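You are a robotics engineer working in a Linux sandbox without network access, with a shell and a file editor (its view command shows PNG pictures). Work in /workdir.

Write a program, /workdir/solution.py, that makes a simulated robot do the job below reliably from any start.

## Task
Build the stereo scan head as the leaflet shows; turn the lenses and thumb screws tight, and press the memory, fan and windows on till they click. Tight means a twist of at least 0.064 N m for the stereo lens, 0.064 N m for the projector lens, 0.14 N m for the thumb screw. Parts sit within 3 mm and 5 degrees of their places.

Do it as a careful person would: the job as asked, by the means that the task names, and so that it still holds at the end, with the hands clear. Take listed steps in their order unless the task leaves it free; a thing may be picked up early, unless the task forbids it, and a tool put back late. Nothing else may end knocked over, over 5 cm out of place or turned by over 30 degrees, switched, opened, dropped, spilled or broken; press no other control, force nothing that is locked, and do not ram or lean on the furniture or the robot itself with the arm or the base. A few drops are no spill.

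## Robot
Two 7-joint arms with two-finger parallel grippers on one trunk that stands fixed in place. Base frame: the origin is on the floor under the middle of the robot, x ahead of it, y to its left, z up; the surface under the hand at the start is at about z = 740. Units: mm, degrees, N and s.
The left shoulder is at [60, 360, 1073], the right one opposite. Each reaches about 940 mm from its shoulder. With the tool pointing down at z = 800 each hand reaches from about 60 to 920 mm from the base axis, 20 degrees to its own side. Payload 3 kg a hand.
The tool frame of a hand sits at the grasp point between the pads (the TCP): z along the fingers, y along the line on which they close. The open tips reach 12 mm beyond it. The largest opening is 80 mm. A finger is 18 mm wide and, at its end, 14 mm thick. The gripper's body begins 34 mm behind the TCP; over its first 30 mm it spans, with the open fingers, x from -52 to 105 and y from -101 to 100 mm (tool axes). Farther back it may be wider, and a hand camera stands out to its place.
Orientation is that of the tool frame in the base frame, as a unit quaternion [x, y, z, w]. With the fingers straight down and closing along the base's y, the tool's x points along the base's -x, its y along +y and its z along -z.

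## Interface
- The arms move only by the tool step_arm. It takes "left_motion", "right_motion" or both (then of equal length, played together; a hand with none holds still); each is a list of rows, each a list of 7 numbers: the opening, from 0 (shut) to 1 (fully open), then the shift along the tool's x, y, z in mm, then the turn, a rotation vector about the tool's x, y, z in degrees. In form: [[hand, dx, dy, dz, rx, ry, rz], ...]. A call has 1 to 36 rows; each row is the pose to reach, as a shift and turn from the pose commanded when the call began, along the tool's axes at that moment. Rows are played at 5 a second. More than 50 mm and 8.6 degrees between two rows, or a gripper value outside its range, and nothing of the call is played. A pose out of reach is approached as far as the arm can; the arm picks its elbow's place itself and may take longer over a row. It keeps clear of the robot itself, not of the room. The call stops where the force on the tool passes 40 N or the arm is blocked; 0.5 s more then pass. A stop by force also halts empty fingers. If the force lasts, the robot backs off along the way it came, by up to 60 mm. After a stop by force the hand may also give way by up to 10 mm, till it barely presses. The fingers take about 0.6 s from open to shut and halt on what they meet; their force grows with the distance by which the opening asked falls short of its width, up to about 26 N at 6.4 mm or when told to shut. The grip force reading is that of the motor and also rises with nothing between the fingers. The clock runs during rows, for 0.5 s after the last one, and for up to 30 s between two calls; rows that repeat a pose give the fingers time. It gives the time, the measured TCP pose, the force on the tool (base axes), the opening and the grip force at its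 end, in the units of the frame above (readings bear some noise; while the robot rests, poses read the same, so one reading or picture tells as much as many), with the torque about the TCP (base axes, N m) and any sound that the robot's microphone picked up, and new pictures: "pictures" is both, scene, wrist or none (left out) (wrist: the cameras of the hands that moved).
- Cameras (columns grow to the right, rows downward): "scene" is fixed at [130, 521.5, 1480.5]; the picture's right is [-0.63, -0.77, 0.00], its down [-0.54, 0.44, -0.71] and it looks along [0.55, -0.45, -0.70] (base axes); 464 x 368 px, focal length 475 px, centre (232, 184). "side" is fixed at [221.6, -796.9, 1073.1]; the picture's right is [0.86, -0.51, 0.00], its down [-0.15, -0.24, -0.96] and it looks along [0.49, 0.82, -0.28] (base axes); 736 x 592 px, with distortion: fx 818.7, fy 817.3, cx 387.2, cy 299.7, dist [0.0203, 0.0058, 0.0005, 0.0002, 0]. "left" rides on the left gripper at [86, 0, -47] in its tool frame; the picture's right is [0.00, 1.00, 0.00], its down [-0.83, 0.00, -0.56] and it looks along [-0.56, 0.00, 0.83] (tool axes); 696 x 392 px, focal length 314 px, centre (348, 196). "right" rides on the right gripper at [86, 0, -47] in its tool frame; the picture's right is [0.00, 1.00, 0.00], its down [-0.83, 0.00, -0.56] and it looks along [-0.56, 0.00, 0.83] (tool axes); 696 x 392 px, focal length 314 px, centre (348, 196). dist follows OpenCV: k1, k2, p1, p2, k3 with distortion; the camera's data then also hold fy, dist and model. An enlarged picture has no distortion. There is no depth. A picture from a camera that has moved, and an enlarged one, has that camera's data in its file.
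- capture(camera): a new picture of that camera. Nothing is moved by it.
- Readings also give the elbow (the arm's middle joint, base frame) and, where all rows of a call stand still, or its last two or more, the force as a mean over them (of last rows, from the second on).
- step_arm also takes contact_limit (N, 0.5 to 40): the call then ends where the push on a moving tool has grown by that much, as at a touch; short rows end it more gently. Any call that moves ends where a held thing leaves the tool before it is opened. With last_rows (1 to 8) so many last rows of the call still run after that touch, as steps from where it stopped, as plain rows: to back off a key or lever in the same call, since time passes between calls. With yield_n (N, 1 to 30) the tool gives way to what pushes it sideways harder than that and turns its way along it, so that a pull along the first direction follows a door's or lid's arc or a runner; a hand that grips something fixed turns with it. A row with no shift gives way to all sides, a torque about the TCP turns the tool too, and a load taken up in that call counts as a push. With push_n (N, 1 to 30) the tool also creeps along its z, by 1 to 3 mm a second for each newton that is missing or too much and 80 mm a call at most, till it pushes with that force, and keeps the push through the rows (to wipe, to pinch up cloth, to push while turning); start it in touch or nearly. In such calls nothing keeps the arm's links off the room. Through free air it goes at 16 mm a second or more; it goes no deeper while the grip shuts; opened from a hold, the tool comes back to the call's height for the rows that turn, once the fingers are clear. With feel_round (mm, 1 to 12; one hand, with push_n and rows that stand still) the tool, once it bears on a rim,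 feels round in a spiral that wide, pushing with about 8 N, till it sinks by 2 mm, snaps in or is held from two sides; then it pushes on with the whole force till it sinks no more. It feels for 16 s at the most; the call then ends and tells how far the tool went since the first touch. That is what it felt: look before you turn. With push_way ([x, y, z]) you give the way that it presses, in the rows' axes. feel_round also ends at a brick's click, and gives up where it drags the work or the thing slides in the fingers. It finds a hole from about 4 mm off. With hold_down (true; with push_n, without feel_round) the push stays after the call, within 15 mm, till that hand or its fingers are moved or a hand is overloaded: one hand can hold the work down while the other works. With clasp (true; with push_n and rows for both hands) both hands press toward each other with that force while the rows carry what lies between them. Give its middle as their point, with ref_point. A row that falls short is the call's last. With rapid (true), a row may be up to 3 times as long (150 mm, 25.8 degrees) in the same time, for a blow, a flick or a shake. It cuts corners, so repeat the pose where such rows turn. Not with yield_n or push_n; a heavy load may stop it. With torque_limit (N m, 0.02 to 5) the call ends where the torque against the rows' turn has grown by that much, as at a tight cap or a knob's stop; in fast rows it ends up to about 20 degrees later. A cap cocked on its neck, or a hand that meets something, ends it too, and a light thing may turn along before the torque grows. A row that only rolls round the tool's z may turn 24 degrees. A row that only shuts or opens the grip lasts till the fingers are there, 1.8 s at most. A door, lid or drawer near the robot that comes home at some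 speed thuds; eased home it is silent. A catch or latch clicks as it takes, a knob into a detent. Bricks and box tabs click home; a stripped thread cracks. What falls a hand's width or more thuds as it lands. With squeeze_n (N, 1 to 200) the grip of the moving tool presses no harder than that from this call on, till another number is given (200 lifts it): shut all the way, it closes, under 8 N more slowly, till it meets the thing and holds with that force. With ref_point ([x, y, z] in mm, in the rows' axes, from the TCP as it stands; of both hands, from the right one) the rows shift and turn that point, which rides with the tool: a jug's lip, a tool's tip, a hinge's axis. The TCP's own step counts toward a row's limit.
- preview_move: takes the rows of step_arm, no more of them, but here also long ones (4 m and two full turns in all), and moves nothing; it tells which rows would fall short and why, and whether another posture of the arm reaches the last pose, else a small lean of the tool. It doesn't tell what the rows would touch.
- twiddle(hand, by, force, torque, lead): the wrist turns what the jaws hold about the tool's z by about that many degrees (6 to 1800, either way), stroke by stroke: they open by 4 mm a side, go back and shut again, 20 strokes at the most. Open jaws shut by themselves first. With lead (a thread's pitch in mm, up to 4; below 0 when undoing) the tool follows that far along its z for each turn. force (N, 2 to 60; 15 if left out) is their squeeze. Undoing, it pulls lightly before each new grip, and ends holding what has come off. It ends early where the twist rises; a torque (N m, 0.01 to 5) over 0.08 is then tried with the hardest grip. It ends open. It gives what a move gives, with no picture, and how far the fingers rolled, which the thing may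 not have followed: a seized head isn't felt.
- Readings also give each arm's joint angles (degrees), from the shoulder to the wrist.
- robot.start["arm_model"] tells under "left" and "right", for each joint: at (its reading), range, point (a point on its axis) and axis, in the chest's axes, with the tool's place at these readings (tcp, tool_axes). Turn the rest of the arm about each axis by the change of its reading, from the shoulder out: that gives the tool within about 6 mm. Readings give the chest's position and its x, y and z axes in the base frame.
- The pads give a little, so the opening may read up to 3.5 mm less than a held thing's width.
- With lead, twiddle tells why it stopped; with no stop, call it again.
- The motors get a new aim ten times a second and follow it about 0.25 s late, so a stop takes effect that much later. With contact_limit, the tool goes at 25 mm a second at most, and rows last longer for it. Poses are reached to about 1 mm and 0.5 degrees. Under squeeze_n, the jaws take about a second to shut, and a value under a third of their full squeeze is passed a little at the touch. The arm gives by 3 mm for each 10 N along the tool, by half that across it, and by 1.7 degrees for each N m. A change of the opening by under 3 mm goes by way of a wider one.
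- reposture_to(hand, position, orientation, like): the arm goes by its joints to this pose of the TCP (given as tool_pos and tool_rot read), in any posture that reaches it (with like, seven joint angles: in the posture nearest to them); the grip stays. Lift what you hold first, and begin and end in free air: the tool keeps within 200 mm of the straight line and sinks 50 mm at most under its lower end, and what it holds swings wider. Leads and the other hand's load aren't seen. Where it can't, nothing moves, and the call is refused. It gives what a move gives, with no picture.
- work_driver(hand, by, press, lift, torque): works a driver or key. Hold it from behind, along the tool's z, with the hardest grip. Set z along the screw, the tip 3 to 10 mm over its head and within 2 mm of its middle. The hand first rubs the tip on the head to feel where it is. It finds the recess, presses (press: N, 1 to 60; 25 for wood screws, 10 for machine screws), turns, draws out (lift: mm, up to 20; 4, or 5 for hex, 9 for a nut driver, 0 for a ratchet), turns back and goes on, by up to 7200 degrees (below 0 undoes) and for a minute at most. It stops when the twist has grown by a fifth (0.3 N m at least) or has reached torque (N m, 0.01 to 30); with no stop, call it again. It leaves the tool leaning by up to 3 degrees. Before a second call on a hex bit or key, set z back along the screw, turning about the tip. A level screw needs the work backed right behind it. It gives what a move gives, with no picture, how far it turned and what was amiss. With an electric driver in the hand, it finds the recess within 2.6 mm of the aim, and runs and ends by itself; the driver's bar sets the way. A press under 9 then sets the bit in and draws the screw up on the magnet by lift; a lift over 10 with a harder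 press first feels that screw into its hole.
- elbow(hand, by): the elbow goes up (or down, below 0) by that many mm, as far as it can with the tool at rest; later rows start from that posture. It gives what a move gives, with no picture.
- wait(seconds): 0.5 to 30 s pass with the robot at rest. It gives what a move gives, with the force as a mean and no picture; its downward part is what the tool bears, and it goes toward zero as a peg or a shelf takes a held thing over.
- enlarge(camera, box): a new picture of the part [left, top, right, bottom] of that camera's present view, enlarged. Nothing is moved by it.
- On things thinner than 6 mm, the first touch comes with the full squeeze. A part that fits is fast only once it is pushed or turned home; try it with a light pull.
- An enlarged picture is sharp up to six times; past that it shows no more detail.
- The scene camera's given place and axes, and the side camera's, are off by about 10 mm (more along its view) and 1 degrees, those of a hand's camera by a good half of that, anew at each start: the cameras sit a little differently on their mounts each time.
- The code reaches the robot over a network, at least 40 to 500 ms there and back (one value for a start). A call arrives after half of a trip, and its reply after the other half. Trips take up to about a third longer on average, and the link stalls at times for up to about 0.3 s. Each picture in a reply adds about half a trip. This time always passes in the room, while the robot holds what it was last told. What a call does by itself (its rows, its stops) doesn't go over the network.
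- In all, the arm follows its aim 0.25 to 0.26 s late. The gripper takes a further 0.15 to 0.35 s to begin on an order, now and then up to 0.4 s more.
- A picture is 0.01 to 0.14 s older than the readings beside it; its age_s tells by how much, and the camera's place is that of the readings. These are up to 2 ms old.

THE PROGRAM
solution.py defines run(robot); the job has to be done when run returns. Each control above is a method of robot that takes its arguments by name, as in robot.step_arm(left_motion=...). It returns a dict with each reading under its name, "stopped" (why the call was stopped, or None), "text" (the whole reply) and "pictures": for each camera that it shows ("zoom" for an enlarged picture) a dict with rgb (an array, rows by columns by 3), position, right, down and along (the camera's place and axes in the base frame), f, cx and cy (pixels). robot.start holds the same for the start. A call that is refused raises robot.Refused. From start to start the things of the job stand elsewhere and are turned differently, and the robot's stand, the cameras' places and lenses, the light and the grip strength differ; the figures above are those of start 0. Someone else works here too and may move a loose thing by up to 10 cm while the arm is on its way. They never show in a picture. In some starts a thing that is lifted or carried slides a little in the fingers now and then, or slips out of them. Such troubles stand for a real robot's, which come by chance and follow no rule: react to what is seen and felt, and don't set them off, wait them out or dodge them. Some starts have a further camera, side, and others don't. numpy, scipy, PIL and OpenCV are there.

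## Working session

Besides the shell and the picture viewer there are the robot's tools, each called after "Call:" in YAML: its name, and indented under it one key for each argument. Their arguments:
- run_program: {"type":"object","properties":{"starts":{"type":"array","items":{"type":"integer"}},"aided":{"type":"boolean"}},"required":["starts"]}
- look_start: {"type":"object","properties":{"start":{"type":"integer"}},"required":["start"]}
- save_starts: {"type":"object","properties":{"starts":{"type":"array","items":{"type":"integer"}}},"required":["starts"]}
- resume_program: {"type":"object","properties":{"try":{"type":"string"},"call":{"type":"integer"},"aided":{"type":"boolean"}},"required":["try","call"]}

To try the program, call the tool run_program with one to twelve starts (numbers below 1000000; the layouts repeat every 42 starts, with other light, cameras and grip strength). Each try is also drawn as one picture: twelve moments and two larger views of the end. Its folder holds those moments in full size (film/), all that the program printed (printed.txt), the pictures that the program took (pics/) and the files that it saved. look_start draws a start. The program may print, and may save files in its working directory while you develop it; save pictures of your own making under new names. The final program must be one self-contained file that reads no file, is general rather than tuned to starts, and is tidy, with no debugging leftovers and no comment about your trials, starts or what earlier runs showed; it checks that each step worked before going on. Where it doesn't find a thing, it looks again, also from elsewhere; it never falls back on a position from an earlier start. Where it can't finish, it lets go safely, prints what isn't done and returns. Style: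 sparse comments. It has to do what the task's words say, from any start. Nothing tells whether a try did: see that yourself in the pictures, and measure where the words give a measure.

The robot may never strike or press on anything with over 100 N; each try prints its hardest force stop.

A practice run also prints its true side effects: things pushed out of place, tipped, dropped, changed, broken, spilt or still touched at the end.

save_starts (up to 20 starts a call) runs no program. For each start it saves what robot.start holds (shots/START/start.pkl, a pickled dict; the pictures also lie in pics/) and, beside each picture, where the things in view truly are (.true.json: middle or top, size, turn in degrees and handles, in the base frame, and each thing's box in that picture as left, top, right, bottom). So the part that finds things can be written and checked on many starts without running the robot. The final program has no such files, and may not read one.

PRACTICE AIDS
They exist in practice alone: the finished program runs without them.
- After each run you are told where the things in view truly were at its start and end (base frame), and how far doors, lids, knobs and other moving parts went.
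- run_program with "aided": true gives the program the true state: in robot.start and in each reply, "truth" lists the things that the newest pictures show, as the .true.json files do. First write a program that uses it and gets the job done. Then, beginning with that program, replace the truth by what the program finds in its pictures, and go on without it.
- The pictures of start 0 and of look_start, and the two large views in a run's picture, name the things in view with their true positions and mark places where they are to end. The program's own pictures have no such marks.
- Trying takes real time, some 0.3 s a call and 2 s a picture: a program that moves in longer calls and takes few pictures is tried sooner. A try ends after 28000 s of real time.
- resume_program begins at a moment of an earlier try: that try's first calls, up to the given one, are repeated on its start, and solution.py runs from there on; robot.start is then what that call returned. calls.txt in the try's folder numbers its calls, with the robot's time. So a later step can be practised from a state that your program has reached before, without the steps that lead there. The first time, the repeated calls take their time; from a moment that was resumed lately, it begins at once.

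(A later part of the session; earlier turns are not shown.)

```bash
cd /workdir && cat dev/e_topple.py && cat dev/x_run.py && cat dev/build.py
```

```text
def experiment(job):
    step, = [s for s in STEPS if s.name == 'cover']
    goal = job.named['chassis'].T @ pose(0, 0, 16)
    for _ in range(5):
        cover, = job.loose(COVER)
        t, way = job.route(cover, goal)
        if not job.approach(cover, way): continue
        if distance(way.goal, goal) < 1: break
        job.carry(cover, way, step, goal)
    arm = way.arm
    R = pose(yaw=yaw_of(cover.T)) @ turn([20, 0, 0]) @ hand_pose((0, 0, 0), 270)
    def at(a):
        p = apply(cover.T @ pose(y=29) @ turn([-a, 0, 0]), [-arm.sign * 70, -20, 73])
        return pose(*p) @ R @ pose(9 * np.sign(R[0, 0]), 0, -12)
    job.travel(arm, raised(at(0), 20), 0)
    arm.move((raised(at(0), 2), 5), contact_limit=5); arm.press(10, 6)
    for a, n in ((0, 10), (10, 7), (20, 4), (30, 3), (40, 2)):
        toward = np.array([-math.sin(math.radians(a)), 0, -math.cos(math.radians(a))]) @ arm.aim[:3, :3]
        arm.play(arm.between(arm.aim, at(a + 10) @ inv(at(a)) @ arm.aim, 2), push_n=n, push_way=toward.tolist())
        note('   toppling', a, (arm.at - at(a + 10))[:3, 3])
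    arm.move((pose(-10, 0, 60) @ arm.aim, 10))
    job.find_anew(cover)
    cover, = job.loose(COVER); print('tilt', round(tilt_of(cover.T)))
    job.fit_part(step); job.finish(); print('done')
STATIONS = STATIONS[[5]]
import pickle, base64, time, traceback, zlib
np.set_printoptions(precision=2, suppress=True, linewidth=200)
LOG = open('log.txt', 'w')
def note(*a):
    print(*['%.2f' % x if isinstance(x, float) else x for x in a], file=LOG, flush=True)
class Spy:
    def __init__(self, robot, n=0):
        self._r, self.start, self.n = robot, robot.start, n
        self.Refused = robot.Refused
    def __getattr__(self, name):
        f = getattr(self._r, name)
        def call(**k):
            r = f(**k); self.n += 1
            side = k.get('hand') or k.get('camera') or ('left' if 'left_motion' in k else 'right')
            opts = {a: b for a, b in k.items() if 'motion' not in a and a not in ('hand', 'camera', 'push_way', 'box')}
            rows = k.get(side + '_motion')
            words = [l for l in r['text'].split('\n') if l and not any(l.startswith(p) for p in ('left joints', 'right joints', 'clock', 'left_', 'right_', 'chest', 'truth'))] if name not in ('enlarge', 'capture') else []
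            if side + '_tool_pos' in r and name not in ('enlarge', 'capture'):
                note('   #%d %s %s %s %s t=%.0f j=%s p=%s F=%s M=%.3f g=%.0f w=%.1f %s' % (self.n, name, side[0], len(rows) if rows else '', opts or '', r['clock'], ','.join('%.0f' % j for j in r[side + '_joint angles']), np.array(r[side + '_tool_pos']),
                     np.array(r[side + '_wrist_force']), r[side + '_wrist_torque'][2], r[side + '_gripper_force'], r[side + '_width'], ' | '.join(words)[:700]))
            return r
        return call
_init = View.__init__
VIEWS = []
def _keep(self, picture, mount, blockers=()):
    _init(self, picture, mount, blockers); self.picture = picture; self.no = SPY.n; VIEWS.extend([] if WATCH else [self])
View.__init__ = _keep
_sure = Sighting.sure
def _shown(self, T):
    out = _sure(self, T); ims = []
    for v in self.views:
        a = v.picture['rgb'][:, :, ::-1].copy()
        for p in Edges(self.look.model, T, v).uv: cv2.circle(a, tuple(int(x) for x in np.round(p * 16)), 14, (255, 0, 255), -1, cv2.LINE_AA, 4)
        for q in np.linspace(0, 1, 20): cv2.circle(a, tuple(int(x) for x in v.project(apply(T, [0, 0, self.kind.height + 8 * q]))), 2, (0, 255, 255), -1)
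        h, w = a.shape[:2]; ims.append(cv2.resize(a[:, (w - h) // 2:(w + h) // 2] if self.kind.radius < 100 else a, (260, 260), interpolation=cv2.INTER_AREA))
    cv2.imwrite('s%03d.jpg' % SPY.n, np.hstack(ims))
    pickle.dump((self.kind.name, [(v.picture, v.mount, v.blockers) for v in self.views], self.point, T), open('s%03d.pkl' % SPY.n, 'wb'))
    note('   picture s%03d' % SPY.n, 'accepted' if out is not None else 'rejected')
    return out
Sighting.sure = _shown
_seek = Bench.seek
def _saved_seek(self, kind, last):
    if WATCH: self.lost = (kind.name, last); save(self, 'seek')
    return _seek(self, kind, last)
Bench.seek = _saved_seek
_route = Job.route
def _saved_route(self, thing, goal):
    if not thing.stands: save(self, 'route')
    return _route(self, thing, goal)
Job.route = _saved_route
_fit = fit
def fit(model, T, views, *a, **k):
    out = _fit(model, T, views, *a, **k)
    if WATCH and any(x.model is model for x in KINDS.values()):
        v = views[-1]
        name = [n for n, x in globals().items() if isinstance(x, Kind) and x.model is model]
        d = inv(T) @ out
        note('      fit #%d' % v.no, name, 'moved', d[:3, 3], rotvec_of(d), 'support %.2f %.2f' % support(model, out, views))
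        if not hasattr(v, 'drawn'): v.drawn = v.picture['rgb'][:, :, ::-1].copy()
        for p in Edges(model, out, v).uv:
            cv2.circle(v.drawn, tuple(int(x) for x in np.round(p * 16)), 14, (255, 0, 255), -1, cv2.LINE_AA, 4)
        cv2.imwrite('v%03d.jpg' % v.no, v.drawn)
        v.fits = getattr(v, 'fits', []) + [(name, T, out)]
        pickle.dump((v.picture, v.mount, v.blockers, v.fits), open('v%03d.pkl' % v.no, 'wb'))
    return out
WATCH = False
KINDS = {n: x for n, x in list(globals().items()) if isinstance(x, Kind)}
def save(job, label):
    name = lambda k: [n for n, x in KINDS.items() if x is k][0]
    S = dict(n=SPY.n, things=[(name(t.kind), {k: v for k, v in vars(t).items() if k != 'kind'}) for t in job.things], named={k: job.things.index(t) for k, t in job.named.items()},
             arms=[{k: v for k, v in vars(a).items() if k not in ('robot', 'reply', 'held')} for a in job.arms], other={k: v for k, v in vars(job).items() if k not in ('robot', 'arms', 'things', 'named', 'sight', 'target') and not callable(v)})
    pickle.dump(S, open('ck_%03d.pkl' % SPY.n, 'wb'))
    note('== checkpoint', label, 'call', SPY.n)
def restore(job, S):
    for n, d in S['things']:
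        t = Thing(KINDS[n], d['T']); vars(t).update(d); job.things.append(t)
    job.named = {k: job.things[i] for k, i in S['named'].items()}
    for a, d in zip(job.arms, S['arms']): vars(a).update(d)
    vars(job).update(S['other']); SPY.n = S['n']
def run(robot):
    global SPY, WATCH
    SPY = Spy(robot)
    job = Job(SPY)
    job.lost = None
    try:
        if STATE: restore(job, pickle.loads(zlib.decompress(base64.b64decode(STATE))))
        else:
            job.survey()
            for t in job.things: note(t.kind.name, t.T[:3, 3], yaw_of(t.T))
            note('leaflet', job.leaflet[:3, 3], yaw_of(job.leaflet))
            save(job, 'survey')
            pickle.dump([(v.picture, v.mount, v.blockers) for v in VIEWS], open('survey.pkl', 'wb'))
        WATCH = True
        if STATE and job.lost and SEEK: job.seek([k for k in KINDS.values() if k.name == job.lost[0]][0], job.lost[-1])
        if 'experiment' in globals(): return experiment(job)
        for step in STEPS[:LAST]:
            if step.name not in job.named:
                job.fit_part(step); save(job, step.name)
        job.finish()
    except Exception as e:
        note(traceback.format_exc()); print(len(job.named), repr(e)[:150])
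import glob, sys, base64, zlib
src = ''.join(open(f).read() for f in sorted(glob.glob('/workdir/src/*.py')))
state, last, extras = None, 99, []
for a in sys.argv[1:]:
    if a.endswith('.pkl'): state = base64.b64encode(zlib.compress(open(a, 'rb').read())).decode()
    elif a == 'seek': pass
    elif a.isdigit(): last = int(a)
    else: extras.append(a)
if extras: src += '\nSTATE = %r\nLAST = %d\nSEEK = %r\n' % (state, last, 'seek' in sys.argv)
for extra in extras:
    src += '\n\n' + open(extra).read()
open('/workdir/solution.py', 'w').write(src.rstrip() + '\n')
compile(src, 's', 'exec')
```

```bash
cd /workdir && for f in src/*.py; do diff old/src_v14/$(basename $f) $f; done
```

```text
187a188,192
> def find_toppled_cover(views):
>     sides = [pose(0, -36.5 * k, 29) @ turn([-90 * k, 0, 0]) for k in (1, -1)]
>     return [settle(COVER, T @ S, views, 20, 3)[::-1] for v in views for T in guesses(COVER, v, TABLE) for S in sides]
> 
> 
119c119
< Plan = collections.namedtuple('Plan', 'cost arm grasp goal width margin handover loose', defaults=(None,) * 7)
---
> Plan = collections.namedtuple('Plan', 'cost arm grasp goal width margin handover loose arc', defaults=(None,) * 8)
2a3,5
> TIPPING = range(0, 71, 10)
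> 
> 
204a208,228
>     return best
> 
> 
> def tipping(T, angle):
>     """The cover that lies on its side at T, rolled up over its lower rim by the angle."""
>     up = np.sign(T[2, 1])
>     return T @ pose(y=-29 * up) @ turn([-up * angle, 0, 0]) @ pose(y=29 * up)
> 
> 
> def plan_tipping(arm, T, obstacles):
>     """Shut fingers that press near the upper rim of the toppled cover and roll it back onto its foot."""
>     best, up = NO_PLAN, np.sign(T[2, 1])
>     for u, lean, yaw in patch(range(-90, 91, 30), range(20, 51, 5), (0, 180)):
>         R = pose(yaw=yaw_of(T)) @ turn([-up * lean, 0, 0]) @ hand_pose((0, 0, 0), yaw + 90)
>         inward, arc = np.sign(R[:3, 0] @ T[:3, 2]), []
>         for angle in TIPPING:
>             edge = 9 if angle > lean else -9
>             touch = apply(tipping(T, angle), [u, 29 * up, 17 + edge])
>             arc.append(pose(*touch) @ R @ pose(-edge * inward, 0, -12))
>         cost = (stance_cost(arm, arc, 0, obstacles, 3) + awkward(arm, arc)).max() + abs(u) / 60 + abs(lean - 35) / 10
>         best = cheapest([best, Plan(cost, arm, inv(T) @ arc[0], tipping(T, 90), 0, 0, arc=arc)])
239,243c239,244
<         for score, T in find(kind, views, TABLE, self.vacant, 90)[:1]:
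<             note('   spot', kind.name, score, T[:3, 3])
<             if score > 0.5:
<                 self.enter(kind, T)
<                 return True
---
>         found = find(kind, views, TABLE, self.vacant, 90) + (find_toppled_cover(views) if kind is COVER else [])
>         score, T = max(found, key=lambda f: f[0], default=(0, last))
>         note('   spot', kind.name, score, T[:3, 3], tilt_of(T))
>         if score > 0.5:
>             self.enter(kind, T)
>             return True
372a374,375
>         if thing.kind is COVER and tilt_of(thing.T) > 80:
>             way = cheapest(plan_tipping(arm, thing.T, self.obstacles(thing)) for arm in self.arms)
449a453,467
>     def tip_up(self, cover, way):
>         arm = way.arm
>         arm.move((raised(way.arc[0], 20), 10), (raised(way.arc[0], 2), 5), contact_limit=5)
>         arm.press(12, 6)
>         for angle, A, B in zip(TIPPING, way.arc, way.arc[1:]):
>             slant = math.radians(max(0, angle - 20))
>             toward = (math.sin(slant) * cover.T[:3, 2] - [0, 0, math.cos(slant)]) @ arm.aim[:3, :3]
>             path = arm.between(arm.aim, B @ inv(A) @ arm.aim, 2)
>             if not arm.play(path, push_n=max(2, 13 - angle / 5), push_way=toward.tolist()):
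>                 break
>             note('   tipped', angle, (arm.at - B)[:3, 3])
>         arm.move((pose(*-12 * cover.T[:2, 2], 25) @ arm.aim, 4), (pose(*-25 * cover.T[:2, 2], 70) @ arm.aim, 10))
>         cover.T = way.goal
>         self.find_anew(cover)
> 
666a685,687
>         if way.arc:
>             self.tip_up(thing, way)
>             return False
```

```bash
cd /workdir && cat src/d_arm.py && sed -n 1,400p src/f_job.py
```

```text
# ---------------------------------------------------------------- arms

DOWN = turn([0, 180, 0])
CAMERA_AT = np.array([86.0, 0.0, -48.0])
CAMERA_WAY = np.array([-0.563, 0.0, 0.827])


def hand_pose(position, yaw, pitch=0.0):
    """Fingers down. At yaw 0 the camera is on the robot's side; pitch swings the tips away from the camera."""
    return pose(*position, yaw) @ turn([0, -pitch, 0]) @ DOWN


def lean_and_yaw(T):
    """Splits a hand's orientation into a lean (rotation vector) after a turn about the vertical."""
    up = -T[:3, 2]
    lean = unit(np.array([-up[1], up[0], 0])) * math.degrees(math.acos(np.clip(up[2], -1, 1)))
    return lean, yaw_of(turn(-lean) @ T @ DOWN)


def finger_solids(width):
    half = width / 2
    return [s for k in (-1, 1)
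            for s in (box(20, 15, -10, 11, 0, k * (half + 7)), box(22, 22, -40, -10, 0, k * (half + 17)))]


class Trouble(Exception):
    pass


class Lost(Trouble):
    """A thing is not where it was thought to be."""


class Missing(Lost):
    """A thing has gone before it was touched."""


class Stuck(Lost):
    """The thing in the fingers is fast to something."""


class Regrip(Trouble):
    """The held thing has to be set down and taken anew."""


class Arm:
    """Tracks the commanded pose (`aim`), about which the measured one (`at`) scatters, and the thing it holds."""

    def __init__(self, robot, side):
        self.robot, self.side = robot, side
        self.sign = 1 if side == 'left' else -1
        self.shoulder = np.array([60.0, 360.0 * self.sign, 1073.0])
        self.mount = np.zeros(7)
        self.held = self.hold = self.seen = self.held_width = None
        self.clicked = False
        self.read(robot.start)
        self.opening = self.width
        self.resync()

    def read(self, reply):
        self.reply = reply
        self.at = np.eye(4)
        self.at[:3, :3] = Rotation.from_quat(reply[self.side + '_tool_rot']).as_matrix()
        self.at[:3, 3] = reply[self.side + '_tool_pos']
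        self.width = reply[self.side + '_width']
        self.force = np.array(reply[self.side + '_wrist_force'], float)
        self.clicked |= 'snap' in reply.get('text', '')
        if self.held:
            self.held.T = self.at @ self.hold

    def resync(self):
        give = self.force @ self.at[:3, :3] * [0.15, 0.15, 0.3] * (np.linalg.norm(self.force) > 2)
        self.aim, self.doubt = self.at @ pose(*-give), np.array([4.0, 0.1])

    def forearm(self, T):
        """The way that the forearm points with the elbow up, along the tool's axes."""
        x, y, z = T[:3, 3] - 207 * T[:3, 2] - self.shoulder
        span = min(max(math.hypot(x, y, z) - 70, 100), 719)
        dip = math.acos((393 ** 2 + span ** 2 - 327 ** 2) / (786 * span)) - math.atan2(z, math.hypot(x, y)) - 0.21
        return unit(np.array([x, y, -math.hypot(x, y) * math.tan(min(dip, 1.4))])) @ T[:3, :3]

    def wrist_turn(self, T):
        """How far the last joint is from the middle of its range at T, in degrees."""
        x, y, _ = self.forearm(T)
        return wrap(self.sign * math.degrees(math.atan2(-y, -x)) + 48)

    def wrist(self, T):
        """The middles of the wrist and of the forearm's cheek on its inner side."""
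        x, y = unit(self.forearm(T)[:2])
        return apply(T, [[-88 * x - aside * y, -88 * y + aside * x, -207] for aside in (0, 72 * self.sign)])

    def spare_reach(self, T):
        offset = T[:3, 3] - 207 * T[:3, 2] - self.shoulder
        along = offset @ T[:3, 2]
        return 717 - math.hypot(math.sqrt(offset @ offset - along ** 2) - 88, along)

    def reaches(self, T, spare=6):
        return self.spare_reach(T) > spare and abs(self.wrist_turn(T)) < 160 and T[1, 3] * self.sign > -230

    def lifted(self, T, level):
        """The pose raised to the level, or as near to it as the arm reaches."""
        higher = (raised(T, by) for by in np.arange(level - T[2, 3], 0, -10))
        return next((H for H in higher if self.spare_reach(H) > min(4, self.spare_reach(T))), T)

    def between(self, A, B, speed):
        (lean_a, yaw_a), (lean_b, yaw_b) = lean_and_yaw(A), lean_and_yaw(B)
        spin = self.sign * (self.wrist_turn(B) - self.wrist_turn(A))
        spin += wrap(yaw_b - yaw_a - spin)
        angle = abs(spin) + np.linalg.norm(lean_b - lean_a)
        n = max(1, math.ceil(np.linalg.norm(B[:3, 3] - A[:3, 3]) / speed), math.ceil(angle / 8))
        path = []
        for t in np.arange(1, n + 1) / n:
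            T = turn(lean_a + t * (lean_b - lean_a)) @ pose(yaw=yaw_a + t * spin) @ DOWN
            T[:3, 3] = A[:3, 3] + t * (B[:3, 3] - A[:3, 3])
            path.append(T)
        return path

    def play(self, path, opening=None, **options):
        """One call through the poses of `path`. Tells whether it ran to its end."""
        self.opening = self.opening if opening is None else float(np.clip(opening, 0, 80))
        steps = [inv(self.aim) @ T for T in path]
        rows = [[min(1.0, self.opening / 80)] + [float(x) for x in (*D[:3, 3], *rotvec_of(D))] for D in steps]
        self.read(self.robot.step_arm(**{self.side + '_motion': rows}, **options))
        whole = not self.reply['stopped'] and 'out of reach' not in self.reply['text']
        if self.held and (self.width < 0.3 * self.held_width or 'left the tool' in str(self.reply['stopped'])):
            self.resync()
            name, self.held = self.held.kind.name, None
            raise Lost(f'the {name} has left the fingers')
        error = inv(path[-1]) @ self.at
        if not whole or {'push_n', 'yield_n'} & set(options) or np.linalg.norm(error[:3, 3]) > 9:
            self.resync()
            return whole
        strides = np.linalg.norm(np.diff([self.aim[:3, 3]] + [T[:3, 3] for T in path], axis=0), axis=1)
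        self.aim = path[-1].copy()
        if strides.sum() > 0.4 and np.linalg.norm(self.force) < 4.5:
            scatter = np.array([0.45 ** 2 + (0.04 * strides[-5:].max()) ** 2, 0.12 ** 2])
            self.doubt += [strides.sum() ** 2 * math.radians(1) ** 2 * self.doubt[1] + 0.005, 0.0005]
            gain = self.doubt / (self.doubt + scatter)
            self.aim = nudge(self.aim, np.r_[gain[0] * error[:3, 3], gain[1] * np.radians(rotvec_of(error))])
            self.doubt *= 1 - gain
        return True

    def move(self, *legs, speed=40.0, opening=None, **options):
        """Goes through poses; a leg may also be (pose, mm per row)."""
        path, last = [], self.aim
        for leg in legs:
            goal, stride = leg if isinstance(leg, tuple) else (leg, speed)
            if not np.allclose(goal, last, atol=1e-6):
                path += self.between(last, goal, stride)
            last = goal
        path += [last] * 2
        while path:
            n = 1
            while n < min(36, len(path)) and np.linalg.norm(rotvec_of(inv(self.aim) @ path[n])) < 160:
                n += 1
            if not self.play(path[:n], opening, **options):
                return False
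            path = path[n:]
        return True

    def wound(self):
        joints = self.reply[self.side + '_joint angles']
        return abs(joints[0]) > 75 or abs(joints[2]) > 55

    def unwind(self):
        """Back to the elbow-up posture; the hand has to be in free air."""
        position, offset = self.at[:3, 3].tolist(), self.at[:3, 3] - self.shoulder
        orientation = Rotation.from_matrix(self.at[:3, :3]).as_quat().tolist()
        bearing = math.degrees(math.atan2(offset[1], offset[0]))
        like = [-self.sign * bearing, 0, 0, 120, 0, 60, float(self.wrist_turn(self.at)) - 48]
        with contextlib.suppress(self.robot.Refused):
            self.read(self.robot.reposture_to(hand=self.side, position=position, orientation=orientation, like=like))
            self.resync()

    def home_in(self, goal, within=0.35):
        """Small corrections till the measured place is right, the height aside."""
        for attempt in range(12):
            miss = goal[:3, 3] - self.at[:3, 3]
            if math.hypot(*miss[:2]) < within * (1 + attempt / 10) and abs(miss[2]) < 0.9:
                return
            if not self.play([raised(goal, 0.5)] + [goal] * 3):
                return

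    def grip(self, opening, **options):
        self.play([self.aim] * 3, opening, **options)

    def take(self, thing, hold):
        self.held, self.hold, self.held_width = thing, hold, self.width
        thing.T = self.at @ hold

    def lift(self, by):
        """Straight up with the held thing, unless more than its weight comes along."""
        start = self.aim
        self.move((raised(start, by), 5), contact_limit=10)
        if self.reply['stopped'] or self.force[2] < (-6 if self.held.kind is COVER else -3.2):
            self.move((start, 5), contact_limit=10)
            raise Stuck(f'the {self.held.kind.name} is stuck')

    def slid(self, drop):
        down = inv(self.at) @ raised(self.at, -drop)
        self.seen = down @ self.seen
        self.take(self.held, down @ self.hold)

    def let_go(self, margin=3.5):
        self.held = None
        self.grip(self.width + 1 + 2 * margin)

    def twiddle(self, by, force, torque, lead):
        """Turns what is between the fingers. Tells the twist at which that has stopped, if it has."""
        self.held = None
        self.read(self.robot.twiddle(hand=self.side, by=by, force=force, torque=torque, lead=lead))
        self.resync()
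        self.opening = self.width
        why = self.reply['stopped'] or ''
        felt = re.search(r'at about ([\d.]+) N m', why)
        return torque if 'torque asked for' in why else float(felt[1]) if felt else 0.0

    def press(self, force, rows=8, rock=0.0, **options):
        """Pushes straight down, rocking by so many degrees about the vertical."""
        way, here = [float(x) for x in -self.aim[2, :3]], pose(*self.aim[:3, 3])
        turns = rock * np.sin(2 * np.pi * np.minimum(np.arange(1, rows + 1) / 16, 1))
        path = [here @ pose(yaw=a) @ inv(here) @ self.aim for a in turns]
        return self.play(path, push_n=force, push_way=way, **options)

    def look(self, target=None, radius=0.0):
        """A picture; enlarged round `target` where that is in view."""
        picture = None
        if target is not None:
            camera = nudge(self.at @ pose(*CAMERA_AT) @ turn([0, -34.25, 0]) @ pose(yaw=90), self.mount)
            x, y, depth = apply(inv(camera), target)
            half = max(radius * 314 / max(depth, 1), 33)
            if half < 170:
                u = np.clip(348 + 314 * x / depth, half * 1.775, 696 - half * 1.775)
                v = np.clip(196 + 314 * y / depth, half, 392 - half)
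                frame = [u - half * 1.775, v - half, u + half * 1.775, v + half]
                picture = self.robot.enlarge(camera=self.side, box=[round(float(k)) for k in frame])['pictures']['zoom']
        picture = picture or self.robot.capture(camera=self.side)['pictures'][self.side]
        fingers = self.at, finger_solids(self.width)
        return View(dict(picture, position=apply(self.at, CAMERA_AT)), self.mount, [fingers])


# ---------------------------------------------------------------- the job

Step = collections.namedtuple('Step', 'name kind base u entry rest seat click twist')

# A part goes on its base at u along it. Its foot enters at the level `entry`, comes to `rest` under a light
# push and ends at `seat`, clicked home or turned tight.
STEPS = [Step(*s) for s in (
    ('board', BOARD, 'chassis', -62, 31, 25, 25, False, 0),
    ('heat sink', SINK, 'board', -13, 11, 3.1, 3.1, False, 0),
    ('memory', MEMORY, 'board', 22, 9.3, 6.8, 1.6, True, 0),
    ('fan', FAN, 'heat sink', 0, 20, 17, 16, True, 0),
    ('projector', PROJECTOR, 'chassis', 18, 23, 16, 16, False, 0),
    ('left camera', CAMERA, 'chassis', -125, 23, 16, 16, False, 0),
    ('right camera', CAMERA, 'chassis', 125, 23, 16, 16, False, 0),
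    ('slide', SLIDE, 'projector', 0, 30, 23.5, 23.5, False, 0),
    ('projector lens', BEAM_LENS, 'projector', 0, 39, 26.4, 24, False, 0.064),
    ('left lens', LENS, 'left camera', 0, 33, 30.2, 28, False, 0.064),
    ('right lens', LENS, 'right camera', 0, 33, 30.2, 28, False, 0.064),
    ('cartridge', CARTRIDGE, 'chassis', 89, 26, 16, 16, False, 0),
    ('texture camera', TEXTURE, 'chassis', 58, 23, 16, 16, False, 0),
    ('cover', COVER, 'chassis', 0, 28, 16, 16, False, 0),
    ('left screw', SCREW, 'cover', -170, 73, 67, 61, False, 0.14),
    ('right screw', SCREW, 'cover', 170, 73, 67, 61, False, 0.14),
    ('left red window', RED, 'cover', -125, 73, 69.3, 68, True, 0),
    ('white window', WHITE, 'cover', 18, 73, 69.3, 68, True, 0),
    ('green window', GREEN, 'cover', 58, 73, 69.3, 68, True, 0),
    ('right red window', RED, 'cover', 125, 73, 69.3, 68, True, 0))]

# Kind, how many, and the side on which they are laid out (0: either).
KIT = ((COVER, 1, 0),
       (FULL_RACK, 1, 1), (BOARD, 1, 1), (SINK, 1, 1), (FAN, 1, 1), (RED, 2, 1), (GREEN, 1, 1), (WHITE, 1, 1),
       (PROJECTOR, 1, -1), (CAMERA, 2, -1), (TEXTURE, 1, -1), (CARTRIDGE, 1, -1), (SLIDE, 1, -1), (LENS, 2, -1),
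       (BEAM_LENS, 1, -1))

# The left hand's place, yaw and pitch for the first pictures; the right hand mirrors them.
SURVEY = ((540, 270, 1000, 0, 0), (690, 350, 970, -90, 0), (690, 110, 915, -90, -10), (620, 70, 915, 0, 15),
          (690, 110, 915, 75, 0), (680, 150, 930, 75, -28), (740, 200, 940, 0, 0), (650, 110, 1000, 0, 25))

# Places over which to look for a thing that is missing.
STATIONS = np.array([(x, k * y, TABLE + 15)
                     for x, y in ((600, 140), (600, 400), (820, 130), (800, 400), (620, 620)) for k in (1, -1)])

PAD_PLANE = turn([90, 0, 0])
LEAD = 0.9  # of the threads, per turn


class Bench:
    """Where things are, and moving the hands among them."""

    def __init__(self, robot):
        self.arms = [Arm(robot, 'left'), Arm(robot, 'right')]
        self.things, self.bumps, self.named, self.astray = [], [], {}, False
        self.leaflet = self.cover_spot = self.target = None

    def obstacles(self, *left_out):
        return Obstacles([t for t in self.things if t not in left_out], self.leaflet, self.bumps)

    def blockers(self, near, subjects):
        return [(t.T, t.kind.solids) for t in self.things
                if t not in subjects and distance(t.T, near) < t.kind.radius + 150]

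    def loose(self, kind):
        return [t for t in self.things if t.kind is kind and t not in self.named.values()]

    def vacant(self, T):
        return 460 < T[0, 3] < 960 and not any(t.covers(T[:3, 3]) for t in self.things)

    def park(self, arm):
        home = hand_pose((480, 430 * arm.sign, 1030), 0)
        if np.linalg.norm(arm.aim[:3, 3] - home[:3, 3]) > 20:
            arm.move(arm.lifted(arm.aim, 900), home, speed=48)
        if arm.wound():
            arm.unwind()

    def make_way(self, arm):
        for other in self.arms:
            if other is not arm or arm.wound():
                self.park(other)

    def ways_round(self, arm, goal, cover):
        """Low paths onto the cover from its front: what falls close behind it is beyond the fingers' reach."""
< truncated lines 323-362 >
...   break
            if arm.move((path[0], 25), *path[1:], (goal, 20), speed=22 if arm.held else 40, opening=opening):
                return
            self.park(arm)
        raise Trouble('the way is blocked')

    def look(self, arm, target=None, radius=0.0, subjects=()):
        view = arm.look(target, radius)
        view.blockers += self.blockers(arm.at, subjects)
        return view

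    def look_at(self, arm, thing, margin=18):
        return self.look(arm, thing.middle, thing.kind.radius + margin, [thing])

    def vantage(self, arm, thing, wish):
        """The wished pose of the hand, or else one from which the neighbours hide less of the thing."""
        points, blockers, obstacles = apply(thing.T, thing.kind.skin), self.blockers(thing.T, [thing]), self.obstacles()
        above = [hand_pose(thing.middle + [0, 0, 110], yaw_of(wish @ DOWN) + yaw) @ pose(-x)
                 for yaw in range(0, 360, 45) for x in (20, 50)]
        poses = [wish] + [H for H, cost in zip(above, stance_cost(arm, above, 80, obstacles)) if cost < 2]
        return max(poses, key=lambda H: min(0.75, unhidden(points, apply(H, CAMERA_AT), blockers).mean()))

    def viewpoints(self, point, span, pitches):
        """An arm and three poses from which its camera, `span` away, sees the point from different sides."""
        arm, obstacles = self.arms[int(point[1] < 0)], self.obstacles()
        for tried in (pitches, (5, 20, 35)):
            poses = [hand_pose(point, yaw, pitch) @ pose(*-(CAMERA_AT + span * CAMERA_WAY))
                     for yaw in range(0, 360, 30) for pitch in tried]
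            costs = stance_cost(arm, poses, 80, obstacles) + awkward(arm, poses)
            poses = [H for H, cost in zip(poses, costs) if cost < 2.5]
            if len(poses) > 3:
                break
        ball, blockers = point + patch([-8, 8], [-8, 8], [0, 8]), self.blockers(pose(*point), ())
        worth = np.array([0.1 + unhidden(ball, apply(H, CAMERA_AT), blockers).mean() - abs(arm.wrist_turn(H)) / 2000
                          for H in poses])
        ways, chosen = np.array([H[:3, :3] @ CAMERA_WAY for H in poses]), []
        for _ in range(min(3, len(poses))):
            chosen.append(worth.argmax())
            worth = worth * np.minimum(np.linalg.norm(ways - ways[chosen[-1]], axis=1), 0.9)
        return arm, sorted((poses[i] for i in chosen), key=arm.wrist_turn, reverse=bool(arm.wrist_turn(arm.at) > 0))

    def look_round(self, point, radius=None, span=260):
        """Three views of the point: close ones, `radius` wide, or else wide ones from above."""
        arm, poses = self.viewpoints(point, *((170, (-20, 0, 20)) if radius else (span, (-20, -5))))
        self.make_way(arm)
        views = []
        for H in poses:
            self.travel(arm, H, opening=80)
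            views.append(self.look(arm, point if radius else None, radius))
        return views

    def survey(self):
        views = {}
        for arm in self.arms:
            self.park(arm)
        for arm in self.arms:
            s = arm.sign
            views[s] = []
            for x, y, z, yaw, pitch in SURVEY:
                arm.move(hand_pose((x, y * s, z), yaw * s, pitch))
                views[s].append(arm.look())
            self.park(arm)
            found = find(CHASSIS, views[s][:1], TABLE) or find(CHASSIS, views[s], TABLE)
            if not found:
                raise Trouble('the chassis is nowhere to be seen')
            chassis = calibrate(views[s][:-1], found[0][1])
        self.named['chassis'] = Thing(CHASSIS, chassis)
        self.things.append(self.named['chassis'])
        self.leaflet = find_leaflet([views[1][-1], views[-1][-1]])
        for kind, count, side in KIT:
            seen = [views[side][i] for i in (0, 1, 6)] if side else views[-1][:-1]
            for score, T in find(kind, seen, TABLE, lambda T: self.vacant(T) and T[1, 3] * side >= 0)[:count]:
                if score > 0.38:
                    self.enter(kind, T)
        for kind, count, side in KIT:
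            for _ in range(count - len(self.loose(RACK if kind is FULL_RACK else kind))):
                self.seek(kind, pose(650 if side else 840, 250 * side, TABLE, -90))
        self.cover_spot = upright(self.loose(COVER)[0].T, TABLE)

    def enter(self, kind, T):
        if kind is FULL_RACK:
            self.things += [Thing(RACK, T), Thing(MEMORY, T @ pose(z=18))]
            self.things += [Thing(SCREW, T @ pose(u, 0, 6.2)) for u in (-36, -76)]
        else:
            self.things.append(Thing(kind, T))

    def close_look(self, kind, point, last):
        """The pose of the thing, if it lies near the point. What shows at the pictures' edge is looked at again."""
        for _ in range(2):
            views = self.look_round(point, kind.radius + kind.height / 2 + 14)
            if len(views) < 2:
                return None
            middle = (places(kind, views, self.things, self.leaflet, point, 24, 2) or [(0, point)])[0][1]
            guess = pose(*point - Thing(kind, last).middle) @ last
            T = Sighting(kind, views, middle, self.obstacles()).recognise(guess)
            middle = middle if T is None else Thing(kind, T).middle
            if np.linalg.norm(middle - point) < (12 if T is None else 20):
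                break
            point = middle
        return T

    def examine(self, kind, point, last):
        """Looks closely at the point, and enters the thing if it is there. Tells whether it was."""
        T = self.close_look(kind, point, last)
        if T is None:
            return False
        thing = Thing(kind, settled(kind, T, self.things))
        if any(np.linalg.norm(t.middle - thing.middle) < 1.2 * kind.radius for t in self.things if t.kind is kind):
            return False
        if thing.stands and kind.period:
            thing.T = thing.T @ pose(yaw=kind.period * round(yaw_of(inv(thing.T) @ last) / kind.period))
        elif abs(thing.T[2, 2]) > 0.9999 and not kind.period:
            thing.T = thing.T @ pose(yaw=yaw_of(inv(thing.T) @ self.named['chassis'].T))
        self.things.append(thing)
        return True

    def spot_large(self, kind, views, last):
        """Enters the cover or the full rack if the wide views show it. Tells whether they do."""
        found = find(kind, views, TABLE, self.vacant, 90) + (find_toppled_cover(views) if kind is COVER else [])
        score, T = max(found, key=lambda f: f[0], default=(0, last))
        note('   spot', kind.name, score, T[:3, 3], tilt_of(T))
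        if score > 0.5:
            self.enter(kind, T)
            return True
        if kind is FULL_RACK:
            return False
        T = Sighting(kind, views, last[:3, 3], self.obstacles()).follow(raised(last, -40), 90, 40)
        if T is not None:
            self.enter(kind, settled(kind, T, self.things))
        return T is not None

    def seek(self, kind, last):
        """Looks for a thing round its last pose, then all over the table."""
        near, tried = Thing(kind, last).middle, []
        for centre in [np.array([*near[:2], TABLE + 15])] + sorted(STATIONS, key=lambda s: np.linalg.norm(s - near)):
            views = self.look_round(centre, span=330 if kind is COVER else 260)
            if not views:
                continue
            if kind in (COVER, FULL_RACK):
                if self.spot_large(kind, views, last):
                    return
                continue
            for _, point in places(kind, views, self.things, self.leaflet, centre, 240, 6):
                note('   place', kind.name, _, point)
                if all(np.linalg.norm(point - p) > 20 for p in tried):
                    tried.append(point)
                    if self.examine(kind, point, last):
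                        return
        raise Trouble(f'the {kind.name} is nowhere to be seen')

    def follow_rack(self):
        """Finds the rack anew, and with it what stands in it. Tells whether it had moved."""
        rack, = self.loose(RACK)
        load = [t for t in self.things if t is rack or t.kind in RACKED and tilt_of(t.T) < 1 and rack.covers(t.middle)]
        self.things = [t for t in self.things if t not in load]
        views = self.look_round(rack.middle)
        self.things += load
        starts = (search(RACK.model, rack.T @ pose(yaw=yaw), views, 120, 4.0) for yaw in range(-40, 41, 5))
        T, score = max((settle(RACK, T, views, 5, 5) for T in starts), key=lambda found: found[1])
        note('   rack', score, T[:3, 3], yaw_of(T), rack.T[:3, 3], yaw_of(rack.T))
        shift = T @ inv(rack.T)
        if score < 0.45 or distance(T, rack.T) < 4 and abs(yaw_of(shift)) < 4:
            return False
        for thing in load:
            thing.T = shift @ thing.T
        return True

    def relocate(self):
        """Finds the chassis anew, and with it all that is on it."""
        arm, chassis = self.arms[1], self.named['chassis']
        body = self.named.get('cover', chassis)
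        self.make_way(arm)
        views = []
        for u in (-90, 90):
            self.travel(arm, hand_pose(apply(chassis.T, [u, -30, 185]), yaw_of(chassis.T) + 90), opening=80)
            views.append(self.look(arm, subjects=[body]))
            views[-1].blockers += self.blockers(body.T, [body])
        T, score = settle(body.kind, body.T, views, 6, 2)
        if score < 0.45:
            views = self.look_round(body.middle, span=330)
            for view in views:
                view.blockers = view.blockers[:1]
            score, T = max([(score + 0.03, T)] + find(body.kind, views, body.T[2, 3]), key=lambda found: found[0])
        if score < 0.35:
            raise Trouble('the chassis is nowhere to be seen')
        note('relocate', score, (inv(body.T) @ T)[:2, 3], yaw_of(inv(body.T) @ T))
        self.shift_build(T @ inv(body.T))
        self.astray = False

    def shift_build(self, shift):
        for thing in self.named.values():
            thing.T = shift @ thing.T


class Job(Bench):
    def choose(self, thing, start, goal):
        obstacles = self.obstacles(thing)
        return cheapest(plan(arm, thing.kind, start, goal, obstacles) for arm in self.arms)

    def spots_near(self, start):
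        """Places for the cover, first those that are like `start` and within upright reach."""
        def cost(T):
            change = distance(T, start) / 20 + abs(yaw_of(inv(start) @ T)) / 10
            return change - min(15, max(arm.spare_reach(T @ middle) for arm in self.arms))

        middle, askew = grasp_pose(COVER, 0, 55, 0), wrap(yaw_of(inv(start) @ self.named['chassis'].T), 180)
        return sorted((pose(-dx, dy) @ start @ pose(yaw=spin) for spin in (0, askew / 2, askew)
                       for dx in range(0, 121, 10) for dy in range(-160, 161, 20)), key=cost)

    def free_spot(self, thing):
        if thing.kind is COVER:
            obstacles, skin = self.obstacles(thing), COVER.skin + [0, 0, 18]
            spots = (T for T in self.spots_near(self.cover_spot) if obstacles.clearance(apply(T, skin)) > 15)
            return next(spots, self.cover_spot)
        others = np.concatenate([apply(t.T, t.kind.skin) for t in self.things if t is not thing])[:, :2]
        spots = patch(np.arange(520, 640, 10), np.arange(-150, 151, 15), [TABLE])
        room = np.linalg.norm(spots[:, None, :2] - others, axis=-1).min(1)
        return pose(*spots[(np.minimum(room, 125) - 0.05 * np.abs(spots[:, 1])).argmax()])

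    def draw_near(self, cover, goal, bound):
        """A plan that draws the cover over the table to within upright reach."""
        obstacles = self.obstacles(cover)
        way = cheapest(plan_stretch(arm, cover.T, obstacles) for arm in self.arms)
        for T in self.spots_near(cover.T) if way.arm else ():
            swept = np.array([apply(raised(S, 18), COVER.skin) for S in sliding(cover.T, T)])
            if (way.arm.reaches(T @ way.grasp, 12) and (obstacles.clearance(swept) > np.linspace(5, 17, 9)).all()
                    and stance_cost(way.arm, [T @ way.grasp], 76, obstacles) < 5
                    and self.choose(cover, T, goal).cost < bound):
                return way._replace(goal=T)
        return NO_PLAN

    def route_upright(self, thing, goal):
        """A plan that takes the thing to its goal, or else to a place on the table from which that is easier."""
        direct = self.choose(thing, thing.T, goal)
        if thing.kind in RACKED or direct.arm and tilt_of(direct.grasp) > 179:
            return direct
        if thing.kind is COVER:
            if direct.cost < 3:
                return direct
            nearer = self.draw_near(thing, goal, min(6, direct.cost - 1.5))
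            return nearer if nearer.arm else direct
        best, total = direct, direct.cost - 2.5
        for yaw in {yaw_of(goal), yaw_of(thing.T)} if thing.kind.period else (0,):
            spot = self.free_spot(thing) @ pose(yaw=yaw)
            onward = self.choose(thing, spot, goal).cost
            first = self.choose(thing, thing.T, spot) if onward < total else NO_PLAN
            if first.arm and onward + first.cost / 4 < total:
                best, total = first, onward + first.cost / 4
        return best

    def route(self, thing, goal):
        """The next move: this thing, or else a neighbour that is in the way, and its plan."""
        way = self.route_upright(thing, goal) if thing.stands else NO_PLAN
        if thing.kind is COVER and tilt_of(thing.T) > 80:
            way = cheapest(plan_tipping(arm, thing.T, self.obstacles(thing)) for arm in self.arms)
        if not way.arm:
            way = rescue(thing.kind, thing.T, self.arms, goal, self.free_spot(thing), self.obstacles(thing))
        if way.arm:
            return thing, way
        near = [t for t in self.things if t.stands and t.kind.grip and t.kind not in (*RACKED, COVER)
                and t is not thing and t not in self.named.values()]
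        for other in sorted(near, key=lambda t: distance(t.T, thing.T))[:3]:
            way = self.choose(other, other.T, self.free_spot(other) @ pose(yaw=yaw_of(other.T)))
            if way.arm and distance(other.T, thing.T) < 130:
                return other, way
        raise Trouble(f'there is no way to grip the {thing.kind.name}')

    def approach(self, thing, way):
        """Goes over the thing and looks. Tells whether it lies as the plan took it to."""
        arm, kind, before = way.arm, thing.kind, thing.T
        self.make_way(arm)
        over, opening = backed(thing.T @ way.grasp, 45), min(80, way.width + 2 * way.margin)
        stands = [self.vantage(arm, thing, over)]
        if kind is MEMORY and thing.stands:
            stands.insert(0, raised(over, 15) @ pose(y=50 * np.sign(over[:2, 1] @ (arm.shoulder - thing.middle)[:2])))
        views = []
        for H in stands:
            self.travel(arm, H, opening)
            views.append(self.look_at(arm, thing))
        if thing.stands:
```

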